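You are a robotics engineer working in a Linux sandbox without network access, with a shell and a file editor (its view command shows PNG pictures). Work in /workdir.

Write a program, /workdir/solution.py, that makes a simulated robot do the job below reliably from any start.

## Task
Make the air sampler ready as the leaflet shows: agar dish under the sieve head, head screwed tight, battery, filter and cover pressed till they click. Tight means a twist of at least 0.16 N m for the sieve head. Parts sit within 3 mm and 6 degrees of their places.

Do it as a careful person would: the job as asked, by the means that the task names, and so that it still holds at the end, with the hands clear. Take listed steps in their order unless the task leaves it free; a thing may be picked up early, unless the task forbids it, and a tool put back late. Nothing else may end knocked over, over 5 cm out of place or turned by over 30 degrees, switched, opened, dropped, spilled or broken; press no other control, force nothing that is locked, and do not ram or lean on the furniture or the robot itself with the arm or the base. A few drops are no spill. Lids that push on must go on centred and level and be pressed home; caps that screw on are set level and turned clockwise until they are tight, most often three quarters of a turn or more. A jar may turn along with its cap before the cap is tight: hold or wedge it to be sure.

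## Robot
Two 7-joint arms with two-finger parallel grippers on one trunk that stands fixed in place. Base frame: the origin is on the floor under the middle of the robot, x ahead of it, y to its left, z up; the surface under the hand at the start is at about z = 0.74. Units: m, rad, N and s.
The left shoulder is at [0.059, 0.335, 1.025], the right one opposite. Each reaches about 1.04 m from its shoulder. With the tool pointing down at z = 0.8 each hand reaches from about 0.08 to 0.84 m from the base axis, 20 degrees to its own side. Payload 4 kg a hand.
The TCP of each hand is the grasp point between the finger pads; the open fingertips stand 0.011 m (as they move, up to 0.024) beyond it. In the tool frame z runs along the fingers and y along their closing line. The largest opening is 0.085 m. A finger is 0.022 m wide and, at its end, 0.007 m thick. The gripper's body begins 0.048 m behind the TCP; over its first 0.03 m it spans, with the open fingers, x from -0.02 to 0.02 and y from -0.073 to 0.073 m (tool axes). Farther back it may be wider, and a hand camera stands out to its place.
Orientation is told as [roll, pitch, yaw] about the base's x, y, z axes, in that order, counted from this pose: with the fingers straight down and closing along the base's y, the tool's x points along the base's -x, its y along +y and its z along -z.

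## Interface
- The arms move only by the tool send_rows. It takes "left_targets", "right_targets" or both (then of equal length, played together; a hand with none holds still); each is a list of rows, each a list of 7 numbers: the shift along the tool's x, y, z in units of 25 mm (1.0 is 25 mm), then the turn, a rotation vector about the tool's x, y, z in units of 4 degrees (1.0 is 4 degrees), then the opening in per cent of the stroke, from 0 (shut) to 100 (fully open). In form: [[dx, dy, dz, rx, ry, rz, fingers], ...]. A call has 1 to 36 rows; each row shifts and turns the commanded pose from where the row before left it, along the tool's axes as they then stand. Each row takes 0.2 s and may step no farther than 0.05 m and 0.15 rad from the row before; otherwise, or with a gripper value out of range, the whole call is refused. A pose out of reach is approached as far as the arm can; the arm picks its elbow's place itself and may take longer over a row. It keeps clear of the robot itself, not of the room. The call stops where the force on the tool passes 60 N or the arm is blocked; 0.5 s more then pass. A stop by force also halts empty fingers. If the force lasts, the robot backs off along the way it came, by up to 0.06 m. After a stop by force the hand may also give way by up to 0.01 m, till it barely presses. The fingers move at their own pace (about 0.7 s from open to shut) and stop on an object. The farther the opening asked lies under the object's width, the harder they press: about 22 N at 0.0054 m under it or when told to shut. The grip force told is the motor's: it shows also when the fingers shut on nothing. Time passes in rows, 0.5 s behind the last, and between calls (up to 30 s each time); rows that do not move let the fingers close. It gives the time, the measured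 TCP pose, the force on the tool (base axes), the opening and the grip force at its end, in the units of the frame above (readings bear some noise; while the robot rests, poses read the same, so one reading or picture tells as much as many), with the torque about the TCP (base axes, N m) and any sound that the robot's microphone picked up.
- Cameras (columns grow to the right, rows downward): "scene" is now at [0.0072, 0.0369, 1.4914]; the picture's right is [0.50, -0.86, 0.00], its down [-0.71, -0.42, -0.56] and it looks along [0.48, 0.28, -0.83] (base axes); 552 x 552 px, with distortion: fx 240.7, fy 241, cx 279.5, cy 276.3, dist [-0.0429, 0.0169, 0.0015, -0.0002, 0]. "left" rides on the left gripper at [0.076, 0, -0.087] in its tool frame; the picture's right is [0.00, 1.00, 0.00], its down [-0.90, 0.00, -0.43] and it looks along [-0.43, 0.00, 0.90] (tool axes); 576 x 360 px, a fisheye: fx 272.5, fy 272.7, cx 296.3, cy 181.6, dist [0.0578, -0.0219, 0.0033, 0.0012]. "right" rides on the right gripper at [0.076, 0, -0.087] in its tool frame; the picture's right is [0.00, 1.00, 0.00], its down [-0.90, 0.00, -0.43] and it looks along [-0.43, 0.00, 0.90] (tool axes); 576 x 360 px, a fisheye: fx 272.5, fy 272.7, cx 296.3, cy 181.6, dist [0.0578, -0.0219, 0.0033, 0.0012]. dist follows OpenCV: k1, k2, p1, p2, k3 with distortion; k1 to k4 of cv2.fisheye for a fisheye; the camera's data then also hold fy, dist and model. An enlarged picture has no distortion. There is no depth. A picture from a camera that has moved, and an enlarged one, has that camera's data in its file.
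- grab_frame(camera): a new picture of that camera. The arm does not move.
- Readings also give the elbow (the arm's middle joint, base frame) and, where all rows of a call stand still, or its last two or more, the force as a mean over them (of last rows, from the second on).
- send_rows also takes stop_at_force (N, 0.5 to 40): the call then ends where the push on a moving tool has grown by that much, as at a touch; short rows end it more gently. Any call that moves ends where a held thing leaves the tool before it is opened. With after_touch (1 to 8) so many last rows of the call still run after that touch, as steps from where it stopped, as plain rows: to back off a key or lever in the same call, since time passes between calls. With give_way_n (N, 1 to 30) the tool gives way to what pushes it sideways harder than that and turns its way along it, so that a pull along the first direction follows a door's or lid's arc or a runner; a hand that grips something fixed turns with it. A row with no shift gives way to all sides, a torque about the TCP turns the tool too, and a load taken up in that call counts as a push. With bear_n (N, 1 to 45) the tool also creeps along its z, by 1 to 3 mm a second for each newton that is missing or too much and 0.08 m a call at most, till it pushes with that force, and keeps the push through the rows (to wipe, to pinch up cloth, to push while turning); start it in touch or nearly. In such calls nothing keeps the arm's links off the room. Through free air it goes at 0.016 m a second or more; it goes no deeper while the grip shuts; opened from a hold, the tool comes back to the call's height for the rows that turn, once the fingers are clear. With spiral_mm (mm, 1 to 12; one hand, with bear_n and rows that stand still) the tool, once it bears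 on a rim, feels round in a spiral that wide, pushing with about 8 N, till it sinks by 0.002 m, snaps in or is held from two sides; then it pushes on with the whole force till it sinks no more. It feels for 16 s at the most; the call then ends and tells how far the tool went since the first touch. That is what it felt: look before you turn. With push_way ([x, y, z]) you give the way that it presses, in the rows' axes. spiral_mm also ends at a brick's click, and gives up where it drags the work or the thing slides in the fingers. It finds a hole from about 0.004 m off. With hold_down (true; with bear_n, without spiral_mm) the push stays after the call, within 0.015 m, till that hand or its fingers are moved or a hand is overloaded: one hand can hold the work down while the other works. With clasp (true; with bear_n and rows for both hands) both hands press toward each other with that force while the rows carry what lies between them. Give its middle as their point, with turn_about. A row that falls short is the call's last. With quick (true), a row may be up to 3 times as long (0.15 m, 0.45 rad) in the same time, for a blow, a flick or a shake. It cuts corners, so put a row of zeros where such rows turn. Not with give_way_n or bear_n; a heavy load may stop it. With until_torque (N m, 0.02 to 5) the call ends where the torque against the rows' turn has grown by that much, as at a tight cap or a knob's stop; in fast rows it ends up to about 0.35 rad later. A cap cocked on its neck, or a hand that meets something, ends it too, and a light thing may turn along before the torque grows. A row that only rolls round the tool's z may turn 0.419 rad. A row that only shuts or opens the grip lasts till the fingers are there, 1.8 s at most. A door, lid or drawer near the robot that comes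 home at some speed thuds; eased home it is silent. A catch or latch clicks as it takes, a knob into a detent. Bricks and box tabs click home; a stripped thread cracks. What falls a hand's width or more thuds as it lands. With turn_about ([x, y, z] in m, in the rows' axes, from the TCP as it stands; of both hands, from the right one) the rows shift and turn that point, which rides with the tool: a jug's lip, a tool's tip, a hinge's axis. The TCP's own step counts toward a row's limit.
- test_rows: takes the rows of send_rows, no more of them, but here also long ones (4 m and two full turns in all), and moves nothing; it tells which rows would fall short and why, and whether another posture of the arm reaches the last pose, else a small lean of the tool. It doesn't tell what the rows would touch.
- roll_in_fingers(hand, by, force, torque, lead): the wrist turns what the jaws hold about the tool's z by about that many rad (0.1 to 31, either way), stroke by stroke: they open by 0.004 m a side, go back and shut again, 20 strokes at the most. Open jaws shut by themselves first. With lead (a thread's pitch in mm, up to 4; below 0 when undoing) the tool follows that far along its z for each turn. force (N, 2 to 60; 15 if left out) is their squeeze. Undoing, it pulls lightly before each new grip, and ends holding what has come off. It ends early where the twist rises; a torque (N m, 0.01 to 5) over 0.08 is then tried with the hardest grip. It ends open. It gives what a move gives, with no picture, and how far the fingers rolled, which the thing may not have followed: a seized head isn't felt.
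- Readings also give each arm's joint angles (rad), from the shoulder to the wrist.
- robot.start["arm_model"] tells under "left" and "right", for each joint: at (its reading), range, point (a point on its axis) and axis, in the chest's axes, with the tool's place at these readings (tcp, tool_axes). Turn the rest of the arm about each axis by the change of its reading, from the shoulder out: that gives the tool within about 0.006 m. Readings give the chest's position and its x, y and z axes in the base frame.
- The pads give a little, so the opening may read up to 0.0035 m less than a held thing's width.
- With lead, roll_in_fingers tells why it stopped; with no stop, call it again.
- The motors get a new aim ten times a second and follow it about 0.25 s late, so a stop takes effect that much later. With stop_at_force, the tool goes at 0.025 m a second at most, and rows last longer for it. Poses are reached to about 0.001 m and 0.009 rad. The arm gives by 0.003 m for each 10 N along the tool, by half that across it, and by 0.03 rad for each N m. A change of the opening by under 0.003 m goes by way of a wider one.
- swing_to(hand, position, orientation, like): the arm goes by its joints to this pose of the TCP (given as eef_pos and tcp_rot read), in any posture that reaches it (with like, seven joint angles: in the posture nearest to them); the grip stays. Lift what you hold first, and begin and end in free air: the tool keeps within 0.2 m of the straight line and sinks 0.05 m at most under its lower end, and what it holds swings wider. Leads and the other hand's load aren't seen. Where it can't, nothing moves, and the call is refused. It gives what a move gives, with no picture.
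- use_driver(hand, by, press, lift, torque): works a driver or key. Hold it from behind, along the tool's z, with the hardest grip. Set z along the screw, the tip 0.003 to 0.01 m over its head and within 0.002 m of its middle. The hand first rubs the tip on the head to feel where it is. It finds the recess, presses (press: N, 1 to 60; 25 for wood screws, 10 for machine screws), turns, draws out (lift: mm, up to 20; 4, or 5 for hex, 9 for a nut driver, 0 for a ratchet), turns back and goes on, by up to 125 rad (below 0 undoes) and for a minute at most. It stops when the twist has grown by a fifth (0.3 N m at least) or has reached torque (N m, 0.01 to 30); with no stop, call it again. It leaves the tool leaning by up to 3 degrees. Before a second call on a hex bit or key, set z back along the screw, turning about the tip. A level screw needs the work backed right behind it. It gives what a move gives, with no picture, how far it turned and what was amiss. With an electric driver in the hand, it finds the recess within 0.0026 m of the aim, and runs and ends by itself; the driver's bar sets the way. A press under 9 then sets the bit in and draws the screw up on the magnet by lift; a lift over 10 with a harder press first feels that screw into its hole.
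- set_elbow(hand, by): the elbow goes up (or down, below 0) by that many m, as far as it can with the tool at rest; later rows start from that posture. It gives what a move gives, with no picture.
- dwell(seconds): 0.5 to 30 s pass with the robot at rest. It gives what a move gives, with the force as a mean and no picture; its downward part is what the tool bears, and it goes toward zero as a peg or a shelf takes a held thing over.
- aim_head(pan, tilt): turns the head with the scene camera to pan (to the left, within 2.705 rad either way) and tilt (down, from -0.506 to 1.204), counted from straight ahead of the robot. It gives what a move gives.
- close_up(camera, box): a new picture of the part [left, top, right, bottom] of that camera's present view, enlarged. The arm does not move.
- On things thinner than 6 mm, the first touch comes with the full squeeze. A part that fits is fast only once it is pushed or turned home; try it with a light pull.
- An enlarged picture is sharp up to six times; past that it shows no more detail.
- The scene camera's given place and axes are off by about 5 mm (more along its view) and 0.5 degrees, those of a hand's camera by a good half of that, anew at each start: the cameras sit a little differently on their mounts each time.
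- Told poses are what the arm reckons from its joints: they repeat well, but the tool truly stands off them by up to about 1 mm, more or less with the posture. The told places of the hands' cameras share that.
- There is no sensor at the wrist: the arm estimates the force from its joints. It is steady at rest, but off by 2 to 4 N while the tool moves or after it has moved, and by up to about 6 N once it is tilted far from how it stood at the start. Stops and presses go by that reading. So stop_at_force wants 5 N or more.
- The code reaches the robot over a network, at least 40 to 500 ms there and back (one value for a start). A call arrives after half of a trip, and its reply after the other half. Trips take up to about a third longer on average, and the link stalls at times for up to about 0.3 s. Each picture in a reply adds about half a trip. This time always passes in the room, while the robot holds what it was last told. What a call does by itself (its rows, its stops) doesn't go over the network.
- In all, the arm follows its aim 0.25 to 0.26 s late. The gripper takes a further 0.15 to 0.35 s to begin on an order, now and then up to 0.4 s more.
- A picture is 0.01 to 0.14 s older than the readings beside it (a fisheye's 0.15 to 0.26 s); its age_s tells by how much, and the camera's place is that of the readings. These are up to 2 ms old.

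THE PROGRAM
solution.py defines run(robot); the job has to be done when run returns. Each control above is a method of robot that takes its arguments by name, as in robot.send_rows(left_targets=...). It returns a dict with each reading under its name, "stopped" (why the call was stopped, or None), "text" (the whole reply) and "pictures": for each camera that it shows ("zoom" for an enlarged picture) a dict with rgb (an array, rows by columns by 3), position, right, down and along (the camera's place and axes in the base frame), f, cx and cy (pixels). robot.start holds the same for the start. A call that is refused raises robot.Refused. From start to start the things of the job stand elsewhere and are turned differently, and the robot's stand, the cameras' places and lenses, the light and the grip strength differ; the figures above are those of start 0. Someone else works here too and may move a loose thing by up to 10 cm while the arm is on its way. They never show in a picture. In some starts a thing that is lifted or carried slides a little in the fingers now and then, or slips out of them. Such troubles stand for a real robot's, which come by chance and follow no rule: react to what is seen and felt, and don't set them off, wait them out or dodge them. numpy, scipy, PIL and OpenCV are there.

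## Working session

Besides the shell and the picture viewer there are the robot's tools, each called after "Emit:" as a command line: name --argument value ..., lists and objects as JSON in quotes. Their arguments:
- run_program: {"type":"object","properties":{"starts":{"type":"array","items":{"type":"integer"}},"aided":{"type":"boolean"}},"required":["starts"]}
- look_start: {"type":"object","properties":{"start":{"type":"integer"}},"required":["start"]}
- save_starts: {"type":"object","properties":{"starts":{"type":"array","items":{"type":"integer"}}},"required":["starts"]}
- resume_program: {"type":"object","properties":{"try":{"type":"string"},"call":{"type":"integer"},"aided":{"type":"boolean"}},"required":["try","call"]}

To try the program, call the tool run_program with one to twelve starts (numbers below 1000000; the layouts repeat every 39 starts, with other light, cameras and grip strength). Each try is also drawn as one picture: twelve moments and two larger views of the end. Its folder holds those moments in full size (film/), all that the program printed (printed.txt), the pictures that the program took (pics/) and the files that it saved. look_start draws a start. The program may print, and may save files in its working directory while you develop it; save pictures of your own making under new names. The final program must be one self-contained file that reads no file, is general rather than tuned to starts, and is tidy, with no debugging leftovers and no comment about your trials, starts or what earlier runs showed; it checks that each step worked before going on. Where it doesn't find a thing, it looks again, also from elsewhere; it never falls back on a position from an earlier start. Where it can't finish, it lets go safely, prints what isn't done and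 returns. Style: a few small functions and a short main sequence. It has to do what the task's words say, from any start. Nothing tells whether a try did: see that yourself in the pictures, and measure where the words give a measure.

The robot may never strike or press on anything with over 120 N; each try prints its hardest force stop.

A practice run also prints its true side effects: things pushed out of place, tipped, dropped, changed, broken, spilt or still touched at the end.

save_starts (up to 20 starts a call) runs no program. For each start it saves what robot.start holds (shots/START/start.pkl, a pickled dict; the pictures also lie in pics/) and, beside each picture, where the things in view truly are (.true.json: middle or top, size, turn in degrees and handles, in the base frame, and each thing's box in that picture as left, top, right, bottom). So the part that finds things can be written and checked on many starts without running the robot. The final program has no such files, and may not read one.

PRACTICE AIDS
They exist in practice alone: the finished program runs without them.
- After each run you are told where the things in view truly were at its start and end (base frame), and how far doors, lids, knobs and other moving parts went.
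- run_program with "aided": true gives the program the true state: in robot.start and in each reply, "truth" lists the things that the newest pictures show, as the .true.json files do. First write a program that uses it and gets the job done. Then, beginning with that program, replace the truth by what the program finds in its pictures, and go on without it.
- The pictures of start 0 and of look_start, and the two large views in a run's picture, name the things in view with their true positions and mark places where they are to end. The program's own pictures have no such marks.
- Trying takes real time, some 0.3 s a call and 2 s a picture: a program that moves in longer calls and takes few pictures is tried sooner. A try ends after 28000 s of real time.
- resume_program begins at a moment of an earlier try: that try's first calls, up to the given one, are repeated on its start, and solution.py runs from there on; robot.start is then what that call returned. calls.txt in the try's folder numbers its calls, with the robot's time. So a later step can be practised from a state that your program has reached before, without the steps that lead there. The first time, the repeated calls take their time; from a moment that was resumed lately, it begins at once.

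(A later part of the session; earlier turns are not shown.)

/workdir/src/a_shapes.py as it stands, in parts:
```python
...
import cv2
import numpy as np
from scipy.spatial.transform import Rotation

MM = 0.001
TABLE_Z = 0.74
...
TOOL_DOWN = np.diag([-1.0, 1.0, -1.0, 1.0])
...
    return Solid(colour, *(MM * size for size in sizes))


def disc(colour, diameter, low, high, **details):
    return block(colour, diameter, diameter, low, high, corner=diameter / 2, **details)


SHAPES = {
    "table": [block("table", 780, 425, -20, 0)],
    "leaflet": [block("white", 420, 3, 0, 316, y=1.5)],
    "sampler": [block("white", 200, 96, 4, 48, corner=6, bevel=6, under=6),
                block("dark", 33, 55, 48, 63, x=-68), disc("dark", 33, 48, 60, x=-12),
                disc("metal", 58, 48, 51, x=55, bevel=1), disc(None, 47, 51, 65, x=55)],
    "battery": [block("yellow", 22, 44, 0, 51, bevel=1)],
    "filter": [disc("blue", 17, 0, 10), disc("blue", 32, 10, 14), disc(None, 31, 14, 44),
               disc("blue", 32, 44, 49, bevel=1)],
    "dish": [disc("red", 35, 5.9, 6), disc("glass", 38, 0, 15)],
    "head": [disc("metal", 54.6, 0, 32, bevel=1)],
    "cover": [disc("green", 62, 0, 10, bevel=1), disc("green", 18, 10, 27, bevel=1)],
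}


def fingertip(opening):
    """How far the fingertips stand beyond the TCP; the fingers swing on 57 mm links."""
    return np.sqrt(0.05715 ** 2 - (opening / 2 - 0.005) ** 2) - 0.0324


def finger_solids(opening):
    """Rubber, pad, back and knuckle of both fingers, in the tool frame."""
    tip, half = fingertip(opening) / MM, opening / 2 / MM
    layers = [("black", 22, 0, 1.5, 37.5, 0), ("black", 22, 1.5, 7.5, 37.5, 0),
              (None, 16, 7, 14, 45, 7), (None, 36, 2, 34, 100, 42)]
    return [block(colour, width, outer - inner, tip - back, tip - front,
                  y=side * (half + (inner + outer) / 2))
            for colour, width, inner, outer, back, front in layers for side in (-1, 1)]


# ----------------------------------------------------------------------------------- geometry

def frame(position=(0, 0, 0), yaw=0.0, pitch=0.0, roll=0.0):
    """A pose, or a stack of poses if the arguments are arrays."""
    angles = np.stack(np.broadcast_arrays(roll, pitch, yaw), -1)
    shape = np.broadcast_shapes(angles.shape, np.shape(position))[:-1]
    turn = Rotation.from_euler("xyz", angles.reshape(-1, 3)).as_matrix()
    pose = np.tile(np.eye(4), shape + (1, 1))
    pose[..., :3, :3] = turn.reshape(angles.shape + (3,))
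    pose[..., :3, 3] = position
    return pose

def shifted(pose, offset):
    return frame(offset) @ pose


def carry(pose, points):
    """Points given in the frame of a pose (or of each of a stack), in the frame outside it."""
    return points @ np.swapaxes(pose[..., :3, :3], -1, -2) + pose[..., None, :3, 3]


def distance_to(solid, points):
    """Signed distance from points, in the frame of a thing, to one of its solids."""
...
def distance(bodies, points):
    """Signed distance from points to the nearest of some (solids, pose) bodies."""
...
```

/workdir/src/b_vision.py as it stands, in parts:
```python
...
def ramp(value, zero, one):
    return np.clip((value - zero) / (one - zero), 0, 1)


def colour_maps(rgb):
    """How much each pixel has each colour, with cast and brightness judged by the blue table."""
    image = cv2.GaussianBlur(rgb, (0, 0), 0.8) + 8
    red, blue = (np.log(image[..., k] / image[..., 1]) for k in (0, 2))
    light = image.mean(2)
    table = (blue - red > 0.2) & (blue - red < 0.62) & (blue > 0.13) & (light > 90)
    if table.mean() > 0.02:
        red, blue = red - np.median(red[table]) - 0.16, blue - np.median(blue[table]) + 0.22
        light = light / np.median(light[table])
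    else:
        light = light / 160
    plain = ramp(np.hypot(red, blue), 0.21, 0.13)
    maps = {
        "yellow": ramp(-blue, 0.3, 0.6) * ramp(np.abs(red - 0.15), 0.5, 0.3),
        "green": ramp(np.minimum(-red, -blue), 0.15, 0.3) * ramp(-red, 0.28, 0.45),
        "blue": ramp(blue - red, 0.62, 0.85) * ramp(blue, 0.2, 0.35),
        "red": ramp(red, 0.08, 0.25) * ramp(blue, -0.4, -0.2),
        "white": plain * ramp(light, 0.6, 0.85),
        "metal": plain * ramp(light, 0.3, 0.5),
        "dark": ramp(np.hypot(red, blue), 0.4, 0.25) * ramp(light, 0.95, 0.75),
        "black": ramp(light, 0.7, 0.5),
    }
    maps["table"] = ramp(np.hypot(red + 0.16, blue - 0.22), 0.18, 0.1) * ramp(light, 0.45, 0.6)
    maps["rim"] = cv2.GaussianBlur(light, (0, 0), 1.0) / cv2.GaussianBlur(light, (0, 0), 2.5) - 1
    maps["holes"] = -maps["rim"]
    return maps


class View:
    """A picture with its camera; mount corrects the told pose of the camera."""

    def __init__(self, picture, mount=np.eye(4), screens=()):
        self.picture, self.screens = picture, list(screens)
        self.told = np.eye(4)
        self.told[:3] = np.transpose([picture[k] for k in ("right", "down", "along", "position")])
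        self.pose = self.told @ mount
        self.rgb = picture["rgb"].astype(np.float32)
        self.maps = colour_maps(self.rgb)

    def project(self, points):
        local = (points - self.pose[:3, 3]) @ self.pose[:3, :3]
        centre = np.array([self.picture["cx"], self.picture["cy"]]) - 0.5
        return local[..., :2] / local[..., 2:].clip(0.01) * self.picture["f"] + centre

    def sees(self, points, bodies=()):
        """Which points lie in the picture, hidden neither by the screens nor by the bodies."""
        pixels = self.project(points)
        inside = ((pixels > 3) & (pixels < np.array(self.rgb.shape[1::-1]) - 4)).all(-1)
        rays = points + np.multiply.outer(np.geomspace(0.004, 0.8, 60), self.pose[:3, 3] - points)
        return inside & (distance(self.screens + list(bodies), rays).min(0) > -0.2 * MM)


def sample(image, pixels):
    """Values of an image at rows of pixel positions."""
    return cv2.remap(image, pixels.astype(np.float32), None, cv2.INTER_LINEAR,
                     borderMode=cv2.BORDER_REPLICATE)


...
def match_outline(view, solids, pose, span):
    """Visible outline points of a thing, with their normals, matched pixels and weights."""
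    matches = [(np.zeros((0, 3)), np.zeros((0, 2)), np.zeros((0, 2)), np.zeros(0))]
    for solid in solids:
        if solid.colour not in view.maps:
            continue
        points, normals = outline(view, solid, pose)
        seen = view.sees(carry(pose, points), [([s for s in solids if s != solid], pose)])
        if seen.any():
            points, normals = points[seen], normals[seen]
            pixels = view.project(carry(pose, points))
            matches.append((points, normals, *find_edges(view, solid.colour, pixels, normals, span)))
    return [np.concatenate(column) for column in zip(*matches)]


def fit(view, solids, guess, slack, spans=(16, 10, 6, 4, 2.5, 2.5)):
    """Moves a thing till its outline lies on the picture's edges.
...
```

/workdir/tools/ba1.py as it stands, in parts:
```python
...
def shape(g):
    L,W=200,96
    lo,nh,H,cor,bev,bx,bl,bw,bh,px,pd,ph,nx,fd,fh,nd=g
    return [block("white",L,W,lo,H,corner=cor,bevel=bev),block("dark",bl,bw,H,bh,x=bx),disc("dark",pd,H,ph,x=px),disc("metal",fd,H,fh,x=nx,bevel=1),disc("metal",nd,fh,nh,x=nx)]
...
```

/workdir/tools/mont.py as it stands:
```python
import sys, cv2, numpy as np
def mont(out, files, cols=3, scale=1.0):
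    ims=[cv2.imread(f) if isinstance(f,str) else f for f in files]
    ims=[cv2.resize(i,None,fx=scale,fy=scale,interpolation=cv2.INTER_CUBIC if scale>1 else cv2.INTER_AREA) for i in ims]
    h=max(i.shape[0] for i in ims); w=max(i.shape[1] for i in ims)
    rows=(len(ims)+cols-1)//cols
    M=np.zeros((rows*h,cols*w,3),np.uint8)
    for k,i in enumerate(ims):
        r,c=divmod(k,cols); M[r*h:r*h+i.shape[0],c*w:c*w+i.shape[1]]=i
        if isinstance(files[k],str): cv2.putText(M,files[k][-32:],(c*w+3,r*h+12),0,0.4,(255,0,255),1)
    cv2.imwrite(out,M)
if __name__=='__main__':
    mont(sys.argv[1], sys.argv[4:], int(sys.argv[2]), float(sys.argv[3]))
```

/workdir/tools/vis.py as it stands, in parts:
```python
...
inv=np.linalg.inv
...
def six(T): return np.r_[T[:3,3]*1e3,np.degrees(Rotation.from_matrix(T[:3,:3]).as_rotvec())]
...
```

View /workdir/tmp/a.png

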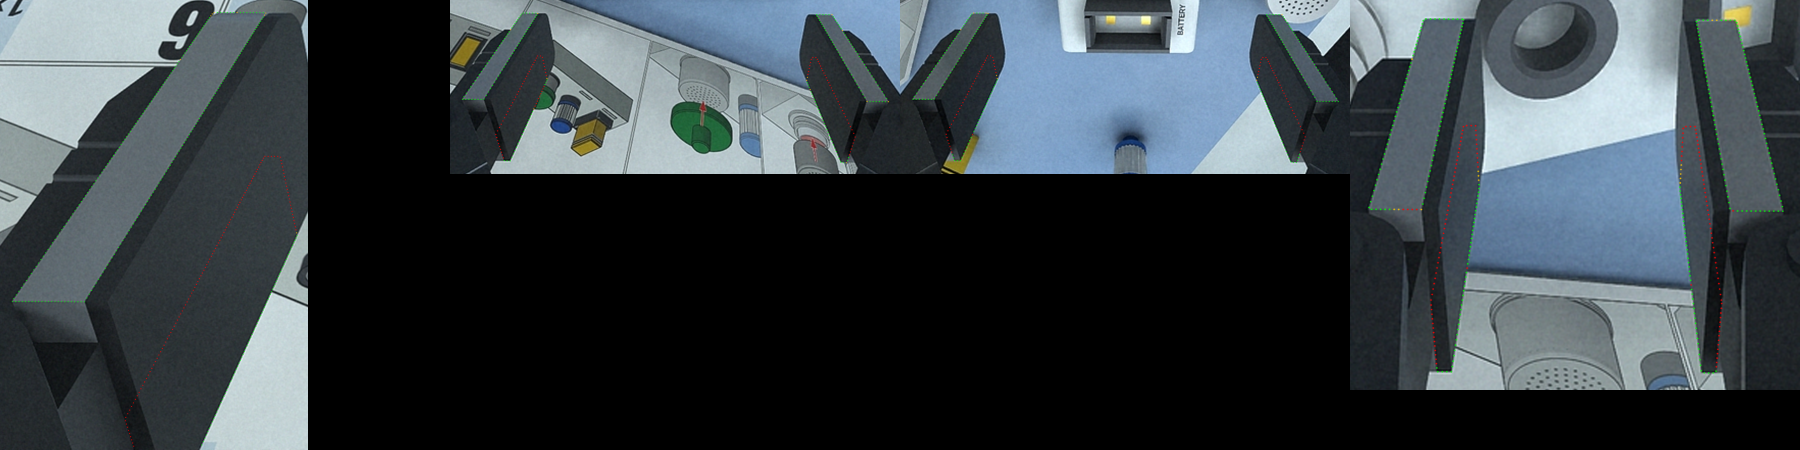

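```bash
cd /workdir; python3 - <<'EOF'
s=open('src/a_shapes.py').read()
a=s.index('SHAPES = {'); b=s.index('# ----------------------------------------------------------------------------------- geometry')
s=s[:a]+'''SHAPES = {
    "table": [block("table", 780, 425, -1, 0)],
    "leaflet": [block("not table", 420, 121, 0, 2)],
    "sampler": [block("white", 200, 96, 4, 48, corner=6, bevel=6, under=6),
                block("dark", 33, 55, 48, 63, x=-68), disc("dark", 33, 48, 60, x=-12),
                disc("metal", 58, 48, 51, x=55, bevel=1), disc(None, 47, 51, 65, x=55)],
    "battery": [block("yellow", 22, 44, 0, 50.7, bevel=1.6, under=1.6)],
    "filter": [disc("blue", 31.9, 44.2, 49, bevel=1), disc("blue", 31.9, 11, 15),
               disc(None, 32.5, 14.5, 44.2), disc(None, 17, 0, 11)],
    "dish": [disc("red", 35.9, 6, 6.1), disc("rim", 36.9, 15.1, 15.11), disc(None, 38, 0, 15, wall=1)],
    "head": [disc("metal", 52.3, 32.2, 32.21), disc("holes", 35.3, 32.2, 32.21), disc(None, 54.6, 0, 31.2)],
    "cover": [disc("green", 61.5, 0, 10, bevel=1.3), disc(None, 18, 10, 27)],
}
# The grey flanks and the far rubber edges of the open finger pads, in the tool frame.
OPEN_PADS = [solid for side in (-1, 1) for solid in (
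    block("metal", 0.01, 5, -25.8, 8.3, x=11, y=side * 46.6),
    block("black", 10, 1.5, -25.6, 2, x=-6.15, y=side * 43.4))]


def fingertip(opening):
    """How far the fingertips stand beyond the TCP; the fingers swing on 57 mm links."""
    return np.sqrt(0.05715 ** 2 - (opening / 2 - 0.005) ** 2) - 0.0324


def finger_solids(opening):
    """Pad, back and knuckle of both fingers, in the tool frame."""
    tip, half = fingertip(opening) / MM, opening / 2 / MM
    layers = [(23, 0, 7.5, 38, 0), (18, 7, 14, 45, 7), (38, 2, 34, 100, 40)]
    return [block(None, width, outer - inner, tip - back, tip - front, y=side * (half + (inner + outer) / 2))
            for width, inner, outer, back, front in layers for side in (-1, 1)]


def hand_balls(opening):
    """Centres and radii of balls that fill the hand, its camera and the wrist, in the tool frame."""
    tip, half = fingertip(opening) / MM, opening / 2 / MM
    finger = [(x, half + 3.5, tip - 3.5, 4) for x in (-8, 0, 8)]
    finger += [(x, half + 7, tip - back, 7.5) for x in (-4, 4) for back in (14, 24, 34)]
    finger += [(x, half + 18, tip - 54, 16) for x in (-4, 4)] + [(0, half / 2 + 33, -54, 20), (0, 50, -75, 22)]
    body = [(0, 0, -90, 42), (0, 0, -135, 46), (0, 0, -185, 48), (0, 0, -245, 50), (0, 0, -310, 60),
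            (82, 0, -102, 27), (60, 0, -125, 22), (-48, 0, -125, 25), (50, 25, -170, 28), (50, -25, -170, 28)]
    balls = MM * np.array(body + finger + [(x, -y, z, radius) for x, y, z, radius in finger])
    return balls[:, :3], balls[:, 3]


'''+s[b:]
s=s.replace('''def shifted(''','''def angles_of(pose):
    """Yaw, pitch and roll of a pose."""
    return Rotation.from_matrix(pose[:3, :3]).as_euler("ZYX")


def gap(pose, other):
    return np.linalg.norm(pose[..., :3, 3] - other[..., :3, 3], axis=-1)


def grid(xs, ys, zs=(0.0,)):
    return np.stack(np.meshgrid(xs, ys, zs), -1).reshape(-1, 3)


def spins(count):
    """Turns about z, evenly spread over the circle."""
    return frame(yaw=np.arange(count) * 2 * np.pi / count)


def shifted(''').replace("import numpy as np\n","import numpy as np\nfrom numpy.linalg import inv\n")
open('src/a_shapes.py','w').write(s)
s=open('src/b_vision.py').read()
a=s.index('class View:'); b=s.index('    def project(')
s=s[:a]+'''def camera_pose(picture):
    pose = np.eye(4)
    pose[:3] = np.transpose([picture[key] for key in ("right", "down", "along", "position")])
    return pose


class View:
    """A picture, the pose of its camera and the bodies that screen a part of it."""

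    def __init__(self, picture, pose=None, screens=()):
        self.picture, self.screens = picture, list(screens)
        self.pose = camera_pose(picture) if pose is None else pose
        self.rgb = picture["rgb"].astype(np.float32)
        self.maps = colour_maps(self.rgb)

'''+s[b:]
s=s.replace("table = (blue - red > 0.2) & (blue - red < 0.62) & (blue > 0.13) & (light > 90)","table = (blue - red > 0.17) & (blue - red < 0.55) & (blue > 0.07) & (light > 90)")
s=s.replace("- 0.16, blue - np.median(blue[table]) + 0.22","- 0.15, blue - np.median(blue[table]) + 0.18").replace("np.hypot(red + 0.16, blue - 0.22)","np.hypot(red + 0.15, blue - 0.18)").replace("ramp(np.hypot(red, blue), 0.21, 0.13)","ramp(np.hypot(red, blue), 0.19, 0.11)")
s=s.replace('''    maps["rim"] =''','''    maps["not table"] = 1 - maps["table"]
    maps["rim"] =''')
s+='''

def colour_score(view, solids, turn, places):
    """For a thing turned so at each place: how well it has its colours, and lacks them round about."""
    def share(colour, points):
        pixels = view.project(places[:, None] + carry(turn, points))
        return cv2.remap(view.maps[colour], pixels.astype(np.float32), None, cv2.INTER_LINEAR).mean(1)

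    middle, shares = shifted(turn, places.mean(0)), []
    for solid in solids:
        if solid.colour in (None, "rim", "holes"):
            continue
        spread = np.linspace(-0.92, 0.92, 7)
        points = grid(solid.x + solid.half_x * spread, solid.y + solid.half_y * spread, [solid.low, solid.high])
        points = points[distance_to(solid, points) < 1e-6]
        points = points[view.unhidden(carry(middle, points), [([s for s in solids if s != solid], middle)])]
        if len(points) > 3:
            shares.append(share(solid.colour, points))
    main = solids[0]
    margin = 5 * MM + 0.06 * main.half_x
    halo = grid(*(np.linspace(-1, 1, 21) * (half + margin) for half in (main.half_x, main.half_y)), [main.high])
    halo = halo[np.abs(distance_to(main, halo) - margin) < 0.3 * margin]
    return sum(shares) / max(len(shares), 1) - 0.7 * share(main.colour, halo)


def search(view, solids, places, turns, count=3):
    """The few most likely, distinct poses of a thing among some places and turns."""
    main, found = solids[0], []
    for turn in turns:
        probes = carry(turn, grid([-0.4 * main.half_x, 0.4 * main.half_x],
                                  [-0.7 * main.half_y, 0.7 * main.half_y], [main.high]))
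        pixels = view.project(places[:, None] + probes)
        likely = places[(sample(view.maps[main.colour], pixels) * view.holds(pixels)).mean(1) > 0.3]
        if len(likely):
            scores = colour_score(view, solids, turn, likely)
            found += [(scores[k], shifted(turn, likely[k])) for k in np.argsort(-scores)[:40]]
    best = []
    for score, pose in sorted(found, key=lambda entry: -entry[0]):
        if score < 0.35 or len(best) == count:
            break
        if all(gap(pose, other) > 0.015 or np.abs(pose - other).max() > 0.6 for _, other in best):
            best.append((score, pose))
    return best
'''
a=s.index('    def sees('); b=s.index('def sample(')
s=s[:a]+'''    def holds(self, pixels):
        return ((pixels > 3) & (pixels < np.array(self.rgb.shape[1::-1]) - 4)).all(-1)

    def unhidden(self, points, bodies):
        rays = points + np.multiply.outer(np.geomspace(0.004, 0.8, 60), self.pose[:3, 3] - points)
        return distance(bodies, rays).min(0) > -0.2 * MM


'''+s[b:]
s=s.replace('''        seen = view.sees(carry(pose, points), [([s for s in solids if s != solid], pose)])
        if seen.any():
            points, normals = points[seen], normals[seen]
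            pixels = view.project(carry(pose, points))
''','''        pixels = view.project(carry(pose, points))
        in_front = view.screens + [([other for other in solids if other != solid], pose)]
        seen = view.holds(pixels) & view.unhidden(carry(pose, points), in_front)
        if seen.any():
            points, normals, pixels = points[seen], normals[seen], pixels[seen]
''')
open('src/b_vision.py','w').write(s)
EOF
cat > src/c_arm.py <<'EOF'


# --------------------------------------------------------------------------------------- arms

class Trouble(Exception):
    """A step did not come out as it should."""


STROKE = 0.085
WIDE, NEAR = (180, 0), (125, 25)    # parts of a hand camera's view: half size and drop, in pixels


class Arm:
    """One arm with its gripper and camera."""

    def __init__(self, robot, side):
        self.robot, self.side, self.reply = robot, side, robot.start
        model = robot.start["arm_model"][side]
        points = np.array(model["point"] + [model["tcp"]]) + robot.start["chest position"]
        self.shoulder = np.r_[points[0, :2], points[1, 2]]
        self.links = np.linalg.norm(np.diff(points[1::2], axis=0), axis=1)
        self.sense = -np.sign(model["axis"][0][2])
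        self.aim = self.pose
        self.jaws = STROKE
        self.mount = inv(self.pose) @ camera_pose(robot.start["pictures"][side])
        self.load = None        # the name of the held part
        self.grip = None        # its pose in the tool frame
        self.heard = ""

    def read(self, name):
        return np.array(self.reply[f"{self.side}_{name}"])

    @property
    def pose(self):
        return frame(self.read("eef_pos"), *self.read("tcp_rot")[::-1]) @ TOOL_DOWN

    def joints_for(self, poses):
        """Joint angles that reach the poses with the elbow up."""
        upper, fore, hand = self.links
        x, y, z = np.moveaxis(poses[..., :3, 3] - hand * poses[..., :3, 2] - self.shoulder, -1, 0)
        bearing = np.arctan2(y, x)
        elbow = np.arccos(np.clip((x * x + y * y + z * z - upper ** 2 - fore ** 2) / (2 * upper * fore), -1, 1))
        lift = np.arctan2(np.hypot(x, y), z) - np.arctan2(fore * np.sin(elbow), upper + fore * np.cos(elbow))
        wrist = inv(frame(yaw=bearing, pitch=lift + elbow)) @ poses
        twist = np.arctan2(wrist[..., 1, 2], wrist[..., 0, 2])
        bend = np.arccos(wrist[..., 2, 2].clip(-1, 1))
        roll = np.arctan2(-wrist[..., 2, 1], wrist[..., 2, 0])
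        return np.stack([-self.sense * bearing, lift, 0 * lift, elbow, self.sense * twist, bend,
                         self.sense * roll], -1)

    def strain(self, poses):
        """0 for a comfortable posture, 1 or more for one too near the ends of the joints."""
        elbow, twist, bend, roll = np.moveaxis(np.abs(self.joints_for(poses))[..., 3:], -1, 0)
        return np.max([(1.0 - elbow) / 0.55, (elbow - 2.25) / 0.2, (twist - 1.2) / 1.2, (bend - 1.75) / 0.2,
                       (0.45 - bend) / 0.3, (roll - 2.1) / 0.7], axis=0).clip(0)

    def take_in(self, reply):
        self.reply = reply
        self.heard += " " + str(reply.get("heard", ""))

    def follow(self, poses, **options):
        """Sends the tool through the poses, a row each. Gives why it stopped, if it did."""
        for first in range(0, len(poses), 36):
            rows = []
            for pose in poses[first:first + 36]:
                step, self.aim = inv(self.aim) @ pose, pose
                turn = Rotation.from_matrix(step[:3, :3]).as_rotvec(degrees=True)
                rows.append(np.r_[step[:3, 3] / 0.025, turn / 4, 100 * self.jaws / STROKE].tolist())
            self.take_in(self.robot.send_rows(**{f"{self.side}_targets": rows}, **options))
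            fell_short = "out of reach" in self.reply["text"]
            if self.reply["stopped"] or fell_short or "bear_n" in options:
                self.aim = self.pose
            if fell_short:
                raise Trouble(f"the {self.side} arm fell short of its aim")
            if self.reply["stopped"]:
                return self.reply["stopped"]
        return None

    def move(self, goal, **options):
        """A straight move that has to arrive."""
        stopped = self.follow(line(self.aim, goal), **options)
        if stopped:
            raise Trouble(stopped)

    def swing(self, goal, like):
        self.take_in(self.robot.swing_to(hand=self.side, position=goal[:3, 3].tolist(), like=like.tolist(),
                                         orientation=angles_of(goal @ TOOL_DOWN)[::-1].tolist()))
        self.aim = self.pose if self.reply["stopped"] else goal
        if self.reply["stopped"]:
            raise Trouble(self.reply["stopped"])

    def set_jaws(self, opening):
        self.jaws = min(opening, STROKE)
        self.follow([self.aim])

    def look(self, part_of_view):
        half, drop = part_of_view
        lens = self.robot.start["pictures"][self.side]
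        column, row = round(lens["cx"]), lens["rgb"].shape[0] // 2 + drop
        box = [column - half, row - half, column + half, row + half]
        picture = self.robot.close_up(camera=self.side, box=box)["pictures"]["zoom"]
        return View(picture, self.pose @ self.mount, [(finger_solids(self.read("opening")), self.pose)])

    def calibrate(self):
        """Finds how the camera truly sits on the hand, from the open finger pads in its picture."""
        view = self.look(NEAR)
        view.screens = []
        slack = np.array([0.003] * 3 + [0.006] * 3)
        pose, support = max((fit(view, OPEN_PADS, self.pose @ frame(offset), slack)
                             for offset in grid(*[[-0.003, 0, 0.003]] * 3)), key=lambda result: result[1])
        if support < 0.45:
            raise Trouble(f"the {self.side} camera does not show the finger pads clearly")
        self.mount = inv(pose) @ view.pose


def line(start, goal, laps=0, step=0.03):
    """Poses a row apart from start to goal; laps adds whole turns to the shortest turn of the yaw."""
    first, last = angles_of(start @ TOOL_DOWN), angles_of(goal @ TOOL_DOWN)
    turn = (last - first + np.pi) % (2 * np.pi) - np.pi + [2 * np.pi * laps, 0, 0]
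    count = int(max(gap(start, goal) / step, np.abs(turn).sum() / 0.14)) + 1
    share = np.linspace(0, 1, count + 1)[1:, None]
    places = start[:3, 3] + share * (goal - start)[:3, 3]
    return frame(places, *(first + share * turn).T) @ TOOL_DOWN
EOF
cat > tools/dev_log.py <<'EOF'


import pickle as _pk, time as _time, builtins as _b
class _Spy:
    def __init__(s,robot): s._r=robot; s.start=robot.start; s.Refused=robot.Refused; s.log=[('start',{},s._slim(robot.start))]; s.n=0; s.truth={}; s.last=robot.start
    def _slim(s,r): return {k:v for k,v in r.items() if k!='text'}
    def __getattr__(s,name):
        f=getattr(s._r,name)
        def call(**k):
            s.n+=1; r=f(**k); s.log.append((name,k,s._slim(r)))
            if 'time' in r: s.last=r
            return r
        return call
    def save(s):
        for _,_,r in s.log:
            r['pictures']={c:dict(p,rgb=cv2.imencode('.png',p['rgb'])[1]) for c,p in r.get('pictures',{}).items()}
        _pk.dump(s.log,open('log.pkl','wb'))
_run=run
def run(robot):
    global _spy
    _spy=_Spy(robot)
    try: _run(_spy)
    finally: _spy.save()
EOF
cat >> tools/vis.py <<'EOF'
def load(d):
    log=pickle.load(open(f'/workdir/runs/{d}/log.pkl' if '/' not in d else d+'/log.pkl','rb'))
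    for _,_,r in log:
        for p in r['pictures'].values(): p['rgb']=cv2.imdecode(p['rgb'],1)
    return log
NAMES={'air sampler':'sampler','agar dish':'dish','battery pack':'battery','exhaust filter':'filter','sieve head':'head','dust cover':'cover','leaflet':'leaflet'}
def truth_poses(tr): return {NAMES[t['name']]:frame([*t['centre'][:2],t['foot_top_z'][0]],np.radians(t['yaw'])) for t in tr if t['name'] in NAMES}
def start_truth(s): return truth_poses([t for c in('scene','left','right') for t in json.load(open(f'/workdir/shots/{s}/pics/000_{c}.true.json'))['things']])
EOF
cat > tools/t_table.py <<'EOF'
from vis import *
import time
for s in range(20):
    st=pickle.load(open(f'/workdir/shots/{s}/start.pkl','rb')); t0=time.time()
    v=View(st['pictures']['scene'])
    r=search(v,SHAPES['table'],grid(np.arange(0.1,1.1,.02),np.arange(-.9,.9,.02),[TABLE_Z]),spins(72)[36:],2)
    P,q=fit(v,SHAPES['table'],r[0][1],np.array([.03,.03,1e-4,1e-4,1e-4,.1]))
    T=start_truth(s)
    print(s,[(round(float(a),2),six(b)[[0,1,5]]) for a,b in r],six(P)[[0,1,5]],round(q,2),six(inv(P)@T['leaflet'])[[0,1,5]] if 'leaflet' in T else '',round(time.time()-t0,1))
EOF
cd tools; python3 t_table.py
```

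```text
0 [(0.75, array([ 820., -380.,   -5.])), (0.74, array([ 800., -360.,  180.]))] [ 820.54 -380.81   -0.54] 0.41 [-211.39  720.84  -89.46] 0.9
1 [(0.7, array([420., 420., -90.])), (0.68, array([440., 420., -95.]))] [421.84 417.73 -90.42] 0.57 [ 24.68 144.35  -0.58] 0.4
2 [(0.7, array([460., 380., -90.])), (0.68, array([440., 380., -90.]))] [455.06 360.63 -90.57] 0.67 [ -7.91 153.87  -0.43] 0.5
3 [(0.73, array([ 760., -420.,  180.])), (0.73, array([ 780., -420.,  180.]))] [ 781.53 -417.98  179.69] 0.28 [ 236.93 -811.71   92.31] 0.6
4 [(0.69, array([ 700.,  -20., -135.])), (0.69, array([ 680.,  -20., -135.]))] [ 697.09  -27.89 -135.51] 0.7  0.4
5 [(0.68, array([500., 300., -90.])), (0.67, array([500., 320., -90.]))] [506.04 313.35 -90.41] 0.72 [  2.22 156.98   0.41] 0.5
6 [(0.68, array([ 620.,  -60., -135.])), (0.67, array([ 640.,  -40., -135.]))] [ 640.41  -60.69 -135.19] 0.66 [ -0.76 167.51   0.19] 0.3
7 [(0.7, array([ 640., -120., -130.])), (0.69, array([ 660., -140., -135.]))] [ 645.79 -137.41 -134.97] 0.6 [-37.84 139.18   4.97] 0.4
8 [(0.81, array([ 640.,  -60., -135.])), (0.72, array([ 620.,  -80., -135.]))] [ 649.29  -70.06 -135.21] 0.61 [ -1.11 154.61   0.21] 0.5
9 [(0.76, array([ 640.,   60., -135.])), (0.75, array([ 660.,   60., -135.]))] [ 656.35   72.63 -134.93] 0.67 [  5.83 150.8   -0.07] 0.4
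10 [(0.74, array([ 620.,   60., -135.])), (0.72, array([ 620.,   40., -135.]))] [ 617.37   40.15 -135.62] 0.76 [108.59 127.6   -1.38] 0.4
11 [(0.69, array([400., 380., -90.])), (0.67, array([420., 380., -90.]))] [410.96 362.37 -89.77] 0.5 [  2.97 153.03  -0.23] 0.5
12 [(0.69, array([440., 320., -90.])), (0.62, array([400., 300., -85.]))] [447.26 318.3  -90.55] 0.57 [ 11.7  166.86   1.55] 0.4
13 [(0.78, array([ 620.,   40., -135.])), (0.75, array([ 640.,   20., -135.]))] [ 620.14   27.04 -135.73] 0.62 [ -4.53 144.13   0.73] 0.5
14 [(0.76, array([400., 300., -90.])), (0.74, array([380., 300., -90.]))] [398.88 316.75 -90.81] 0.56 [ -8.44 154.01   0.81] 0.4
15 [(0.66, array([ 640.,  -60., -135.])), (0.61, array([ 640.,  -80., -135.]))] [ 651.1   -70.1  -134.66] 0.6 [-22.43 152.03  -0.34] 0.5
16 [(0.66, array([ 660.,  -60., -135.])), (0.64, array([ 640., -100., -135.]))] [ 654.34  -73.9  -134.9 ] 0.63 [  0.57 148.32  -0.1 ] 0.3
17 [(0.76, array([ 620.,    0., -135.])), (0.74, array([ 620.,  -20., -135.]))] [ 613.68  -24.73 -135.08] 0.7 [  6.09 162.35   0.08] 0.4
18 [(0.72, array([ 860., -480.,   -5.])), (0.72, array([ 840., -460.,   -5.]))] [ 852.95 -481.72   -0.26] 0.33 [-204.56  785.79  -86.74] 0.6
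19 [(0.76, array([ 600.,   40., -135.])), (0.72, array([ 600.,   20., -135.]))] [ 616.62   31.51 -135.68] 0.7 [ 17.4  150.05   1.68] 0.4
```

```bash
cd /workdir && ls -la . src tools runs shots | head -100 && cat src/a_shapes.py
```

```text
.:
total 40
drwxr-xr-x  9 agent agent 4096 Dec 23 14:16 .
drwxr-xr-x 22 root  root  4096 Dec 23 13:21 ..
drwxr-xr-x  2 agent agent 4096 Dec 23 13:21 pics
drwxr-xr-x  8 agent agent 4096 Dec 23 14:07 runs
drwxr-xr-x 22 agent agent 4096 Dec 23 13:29 shots
-rw-r--r--  1 agent agent 3643 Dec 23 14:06 solution.py
drwxr-xr-x  2 agent agent 4096 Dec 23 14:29 src
drwxr-xr-x  3 agent agent 4096 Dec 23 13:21 start0
drwxr-xr-x  2 agent agent 4096 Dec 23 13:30 tmp
drwxr-xr-x  2 agent agent 4096 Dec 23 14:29 tools

runs:
total 32
drwxr-xr-x 8 agent agent 4096 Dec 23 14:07 .
drwxr-xr-x 9 agent agent 4096 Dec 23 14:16 ..
drwxr-xr-x 4 agent agent 4096 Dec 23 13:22 001_start0
drwxr-xr-x 4 agent agent 4096 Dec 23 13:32 003_start0
drwxr-xr-x 4 agent agent 4096 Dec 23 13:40 004_start0
drwxr-xr-x 4 agent agent 4096 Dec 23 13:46 005_start0
drwxr-xr-x 4 agent agent 4096 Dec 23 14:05 006_start0
drwxr-xr-x 4 agent agent 4096 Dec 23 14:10 007_start0

shots:
total 88
drwxr-xr-x 22 agent agent 4096 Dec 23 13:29 .
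drwxr-xr-x  9 agent agent 4096 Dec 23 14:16 ..
drwxr-xr-x  3 agent agent 4096 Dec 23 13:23 0
drwxr-xr-x  3 agent agent 4096 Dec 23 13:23 1
drwxr-xr-x  3 agent agent 4096 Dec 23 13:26 10
drwxr-xr-x  3 agent agent 4096 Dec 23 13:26 11
drwxr-xr-x  3 agent agent 4096 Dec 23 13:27 12
drwxr-xr-x  3 agent agent 4096 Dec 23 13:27 13
drwxr-xr-x  3 agent agent 4096 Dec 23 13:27 14
drwxr-xr-x  3 agent agent 4096 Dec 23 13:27 15
drwxr-xr-x  3 agent agent 4096 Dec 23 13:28 16
drwxr-xr-x  3 agent agent 4096 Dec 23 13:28 17
drwxr-xr-x  3 agent agent 4096 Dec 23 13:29 18
drwxr-xr-x  3 agent agent 4096 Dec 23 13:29 19
drwxr-xr-x  3 agent agent 4096 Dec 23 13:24 2
drwxr-xr-x  3 agent agent 4096 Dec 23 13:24 3
drwxr-xr-x  3 agent agent 4096 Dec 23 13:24 4
drwxr-xr-x  3 agent agent 4096 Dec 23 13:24 5
drwxr-xr-x  3 agent agent 4096 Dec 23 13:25 6
drwxr-xr-x  3 agent agent 4096 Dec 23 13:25 7
drwxr-xr-x  3 agent agent 4096 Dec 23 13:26 8
drwxr-xr-x  3 agent agent 4096 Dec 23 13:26 9

src:
total 36
drwxr-xr-x 2 agent agent 4096 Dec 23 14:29 .
drwxr-xr-x 9 agent agent 4096 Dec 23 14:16 ..
-rw-r--r-- 1 agent agent 6828 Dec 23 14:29 a_shapes.py
-rw-r--r-- 1 agent agent 9155 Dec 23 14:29 b_vision.py
-rw-r--r-- 1 agent agent 5948 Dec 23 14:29 c_arm.py

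tools:
total 60
drwxr-xr-x 2 agent agent 4096 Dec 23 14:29 .
drwxr-xr-x 9 agent agent 4096 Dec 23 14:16 ..
-rw-r--r-- 1 agent agent  256 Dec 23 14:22 M0.npy
-rw-r--r-- 1 agent agent 2329 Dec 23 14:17 ba1.py
-rw-r--r-- 1 agent agent 2297 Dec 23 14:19 ba2.py
-rw-r--r-- 1 agent agent 1275 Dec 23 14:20 ba3.py
-rw-r--r-- 1 agent agent  999 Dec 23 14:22 ba4.py
-rw-r--r-- 1 agent agent 2436 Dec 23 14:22 ba5.py
-rw-r--r-- 1 agent agent  753 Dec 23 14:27 ba6.py
-rw-r--r-- 1 agent agent 2657 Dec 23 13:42 base.py
-rw-r--r-- 1 agent agent  834 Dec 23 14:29 dev_log.py
-rw-r--r-- 1 agent agent  727 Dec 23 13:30 mont.py
-rw-r--r-- 1 agent agent  726 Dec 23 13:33 rect.py
-rw-r--r-- 1 agent agent  548 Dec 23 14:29 t_table.py
-rw-r--r-- 1 agent agent 2000 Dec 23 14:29 vis.py
"""Makes the air sampler ready in the leaflet's order: battery, filter, dish, sieve head, cover.

Things are modelled as a few rounded blocks. The same blocks serve to find them in pictures, to
measure them by their outlines and to keep the hands clear of them. Poses are 4 x 4 matrices.
"""
from collections import namedtuple
from functools import lru_cache
from itertools import product

import cv2
import numpy as np
from numpy.linalg import inv
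from scipy.spatial.transform import Rotation

MM = 0.001
TABLE_Z = 0.74
UP = np.array([0.0, 0.0, 1.0])
TOOL_DOWN = np.diag([-1.0, 1.0, -1.0, 1.0])


# ------------------------------------------------------------------------------------- shapes

Solid = namedtuple("Solid", "colour x y low high half_x half_y corner bevel under wall")


def block(colour, length, width, low, high, x=0, y=0, corner=0, bevel=0, under=0, wall=np.inf):
    """An upright block in mm, rounded at its corners, its upper edge and its under edge."""
    sizes = (x, y, low, high, length / 2, width / 2, corner, bevel, under, wall)
    return Solid(colour, *(MM * size for size in sizes))


def disc(colour, diameter, low, high, **details):
    return block(colour, diameter, diameter, low, high, corner=diameter / 2, **details)


SHAPES = {
    "table": [block("table", 780, 425, -1, 0)],
    "leaflet": [block("not table", 420, 121, 0, 2)],
    "sampler": [block("white", 200, 96, 4, 48, corner=6, bevel=6, under=6),
                block("dark", 33, 55, 48, 63, x=-68), disc("dark", 33, 48, 60, x=-12),
                disc("metal", 58, 48, 51, x=55, bevel=1), disc(None, 47, 51, 65, x=55)],
    "battery": [block("yellow", 22, 44, 0, 50.7, bevel=1.6, under=1.6)],
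    "filter": [disc("blue", 31.9, 44.2, 49, bevel=1), disc("blue", 31.9, 11, 15),
               disc(None, 32.5, 14.5, 44.2), disc(None, 17, 0, 11)],
    "dish": [disc("red", 35.9, 6, 6.1), disc("rim", 36.9, 15.1, 15.11), disc(None, 38, 0, 15, wall=1)],
    "head": [disc("metal", 52.3, 32.2, 32.21), disc("holes", 35.3, 32.2, 32.21), disc(None, 54.6, 0, 31.2)],
    "cover": [disc("green", 61.5, 0, 10, bevel=1.3), disc(None, 18, 10, 27)],
}
# The grey flanks and the far rubber edges of the open finger pads, in the tool frame.
OPEN_PADS = [solid for side in (-1, 1) for solid in (
    block("metal", 0.01, 5, -25.8, 8.3, x=11, y=side * 46.6),
    block("black", 10, 1.5, -25.6, 2, x=-6.15, y=side * 43.4))]


def fingertip(opening):
    """How far the fingertips stand beyond the TCP; the fingers swing on 57 mm links."""
    return np.sqrt(0.05715 ** 2 - (opening / 2 - 0.005) ** 2) - 0.0324


def finger_solids(opening):
    """Pad, back and knuckle of both fingers, in the tool frame."""
    tip, half = fingertip(opening) / MM, opening / 2 / MM
    layers = [(23, 0, 7.5, 38, 0), (18, 7, 14, 45, 7), (38, 2, 34, 100, 40)]
    return [block(None, width, outer - inner, tip - back, tip - front, y=side * (half + (inner + outer) / 2))
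            for width, inner, outer, back, front in layers for side in (-1, 1)]


def hand_balls(opening):
    """Centres and radii of balls that fill the hand, its camera and the wrist, in the tool frame."""
    tip, half = fingertip(opening) / MM, opening / 2 / MM
    finger = [(x, half + 3.5, tip - 3.5, 4) for x in (-8, 0, 8)]
    finger += [(x, half + 7, tip - back, 7.5) for x in (-4, 4) for back in (14, 24, 34)]
    finger += [(x, half + 18, tip - 54, 16) for x in (-4, 4)] + [(0, half / 2 + 33, -54, 20), (0, 50, -75, 22)]
    body = [(0, 0, -90, 42), (0, 0, -135, 46), (0, 0, -185, 48), (0, 0, -245, 50), (0, 0, -310, 60),
            (82, 0, -102, 27), (60, 0, -125, 22), (-48, 0, -125, 25), (50, 25, -170, 28), (50, -25, -170, 28)]
    balls = MM * np.array(body + finger + [(x, -y, z, radius) for x, y, z, radius in finger])
    return balls[:, :3], balls[:, 3]


# ----------------------------------------------------------------------------------- geometry

def frame(position=(0, 0, 0), yaw=0.0, pitch=0.0, roll=0.0):
    """A pose, or a stack of poses if the arguments are arrays."""
    angles = np.stack(np.broadcast_arrays(roll, pitch, yaw), -1)
    shape = np.broadcast_shapes(angles.shape, np.shape(position))[:-1]
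    turn = Rotation.from_euler("xyz", angles.reshape(-1, 3)).as_matrix()
    pose = np.tile(np.eye(4), shape + (1, 1))
    pose[..., :3, :3] = turn.reshape(angles.shape + (3,))
    pose[..., :3, 3] = position
    return pose


def angles_of(pose):
    """Yaw, pitch and roll of a pose."""
    return Rotation.from_matrix(pose[:3, :3]).as_euler("ZYX")


def gap(pose, other):
    return np.linalg.norm(pose[..., :3, 3] - other[..., :3, 3], axis=-1)


def grid(xs, ys, zs=(0.0,)):
    return np.stack(np.meshgrid(xs, ys, zs), -1).reshape(-1, 3)


def spins(count):
    """Turns about z, evenly spread over the circle."""
    return frame(yaw=np.arange(count) * 2 * np.pi / count)


def shifted(pose, offset):
    return frame(offset) @ pose


def carry(pose, points):
    """Points given in the frame of a pose (or of each of a stack), in the frame outside it."""
    return points @ np.swapaxes(pose[..., :3, :3], -1, -2) + pose[..., None, :3, 3]


def distance_to(solid, points):
    """Signed distance from points, in the frame of a thing, to one of its solids."""
    dx = np.abs(points[..., 0] - solid.x) - solid.half_x + solid.corner
    dy = np.abs(points[..., 1] - solid.y) - solid.half_y + solid.corner
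    side = np.hypot(dx.clip(0), dy.clip(0)) + np.maximum(dx, dy).clip(None, 0) - solid.corner
    side = np.maximum(side, -side - solid.wall)
    over = np.maximum(solid.low - points[..., 2], points[..., 2] - solid.high)
    return np.hypot(side.clip(0), over.clip(0)) + np.maximum(side, over).clip(None, 0)


def distance(bodies, points):
    """Signed distance from points to the nearest of some (solids, pose) bodies."""
    nearest = np.ones(points.shape[:-1])
    for solids, pose in bodies:
        local = (points - pose[:3, 3]) @ pose[:3, :3]
        for solid in solids:
            nearest = np.minimum(nearest, distance_to(solid, local))
    return nearest


@lru_cache(maxsize=None)
def vertices(solid):
    """Points whose convex hull is the solid."""
    angle = (np.arange(64) + 0.5) * np.pi / 32
    way = np.stack([np.cos(angle), np.sin(angle)], 1)
    arc = [(1 - np.sin(a), 1 - np.cos(a)) for a in np.linspace(0, np.pi / 2, 5)]
    levels = ([(solid.high - solid.bevel * depth, solid.bevel * inset) for depth, inset in arc]
              + [(solid.low + solid.under * depth, solid.under * inset) for depth, inset in arc])
    rings = []
    for z, inset in levels:
        radius = max(solid.corner - inset, 0)
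        core = np.array([solid.half_x, solid.half_y]) - inset - radius
        rings.append(np.c_[np.sign(way) * core + way * radius + [solid.x, solid.y], np.full(64, z)])
    return np.unique(np.vstack(rings), axis=0)
```

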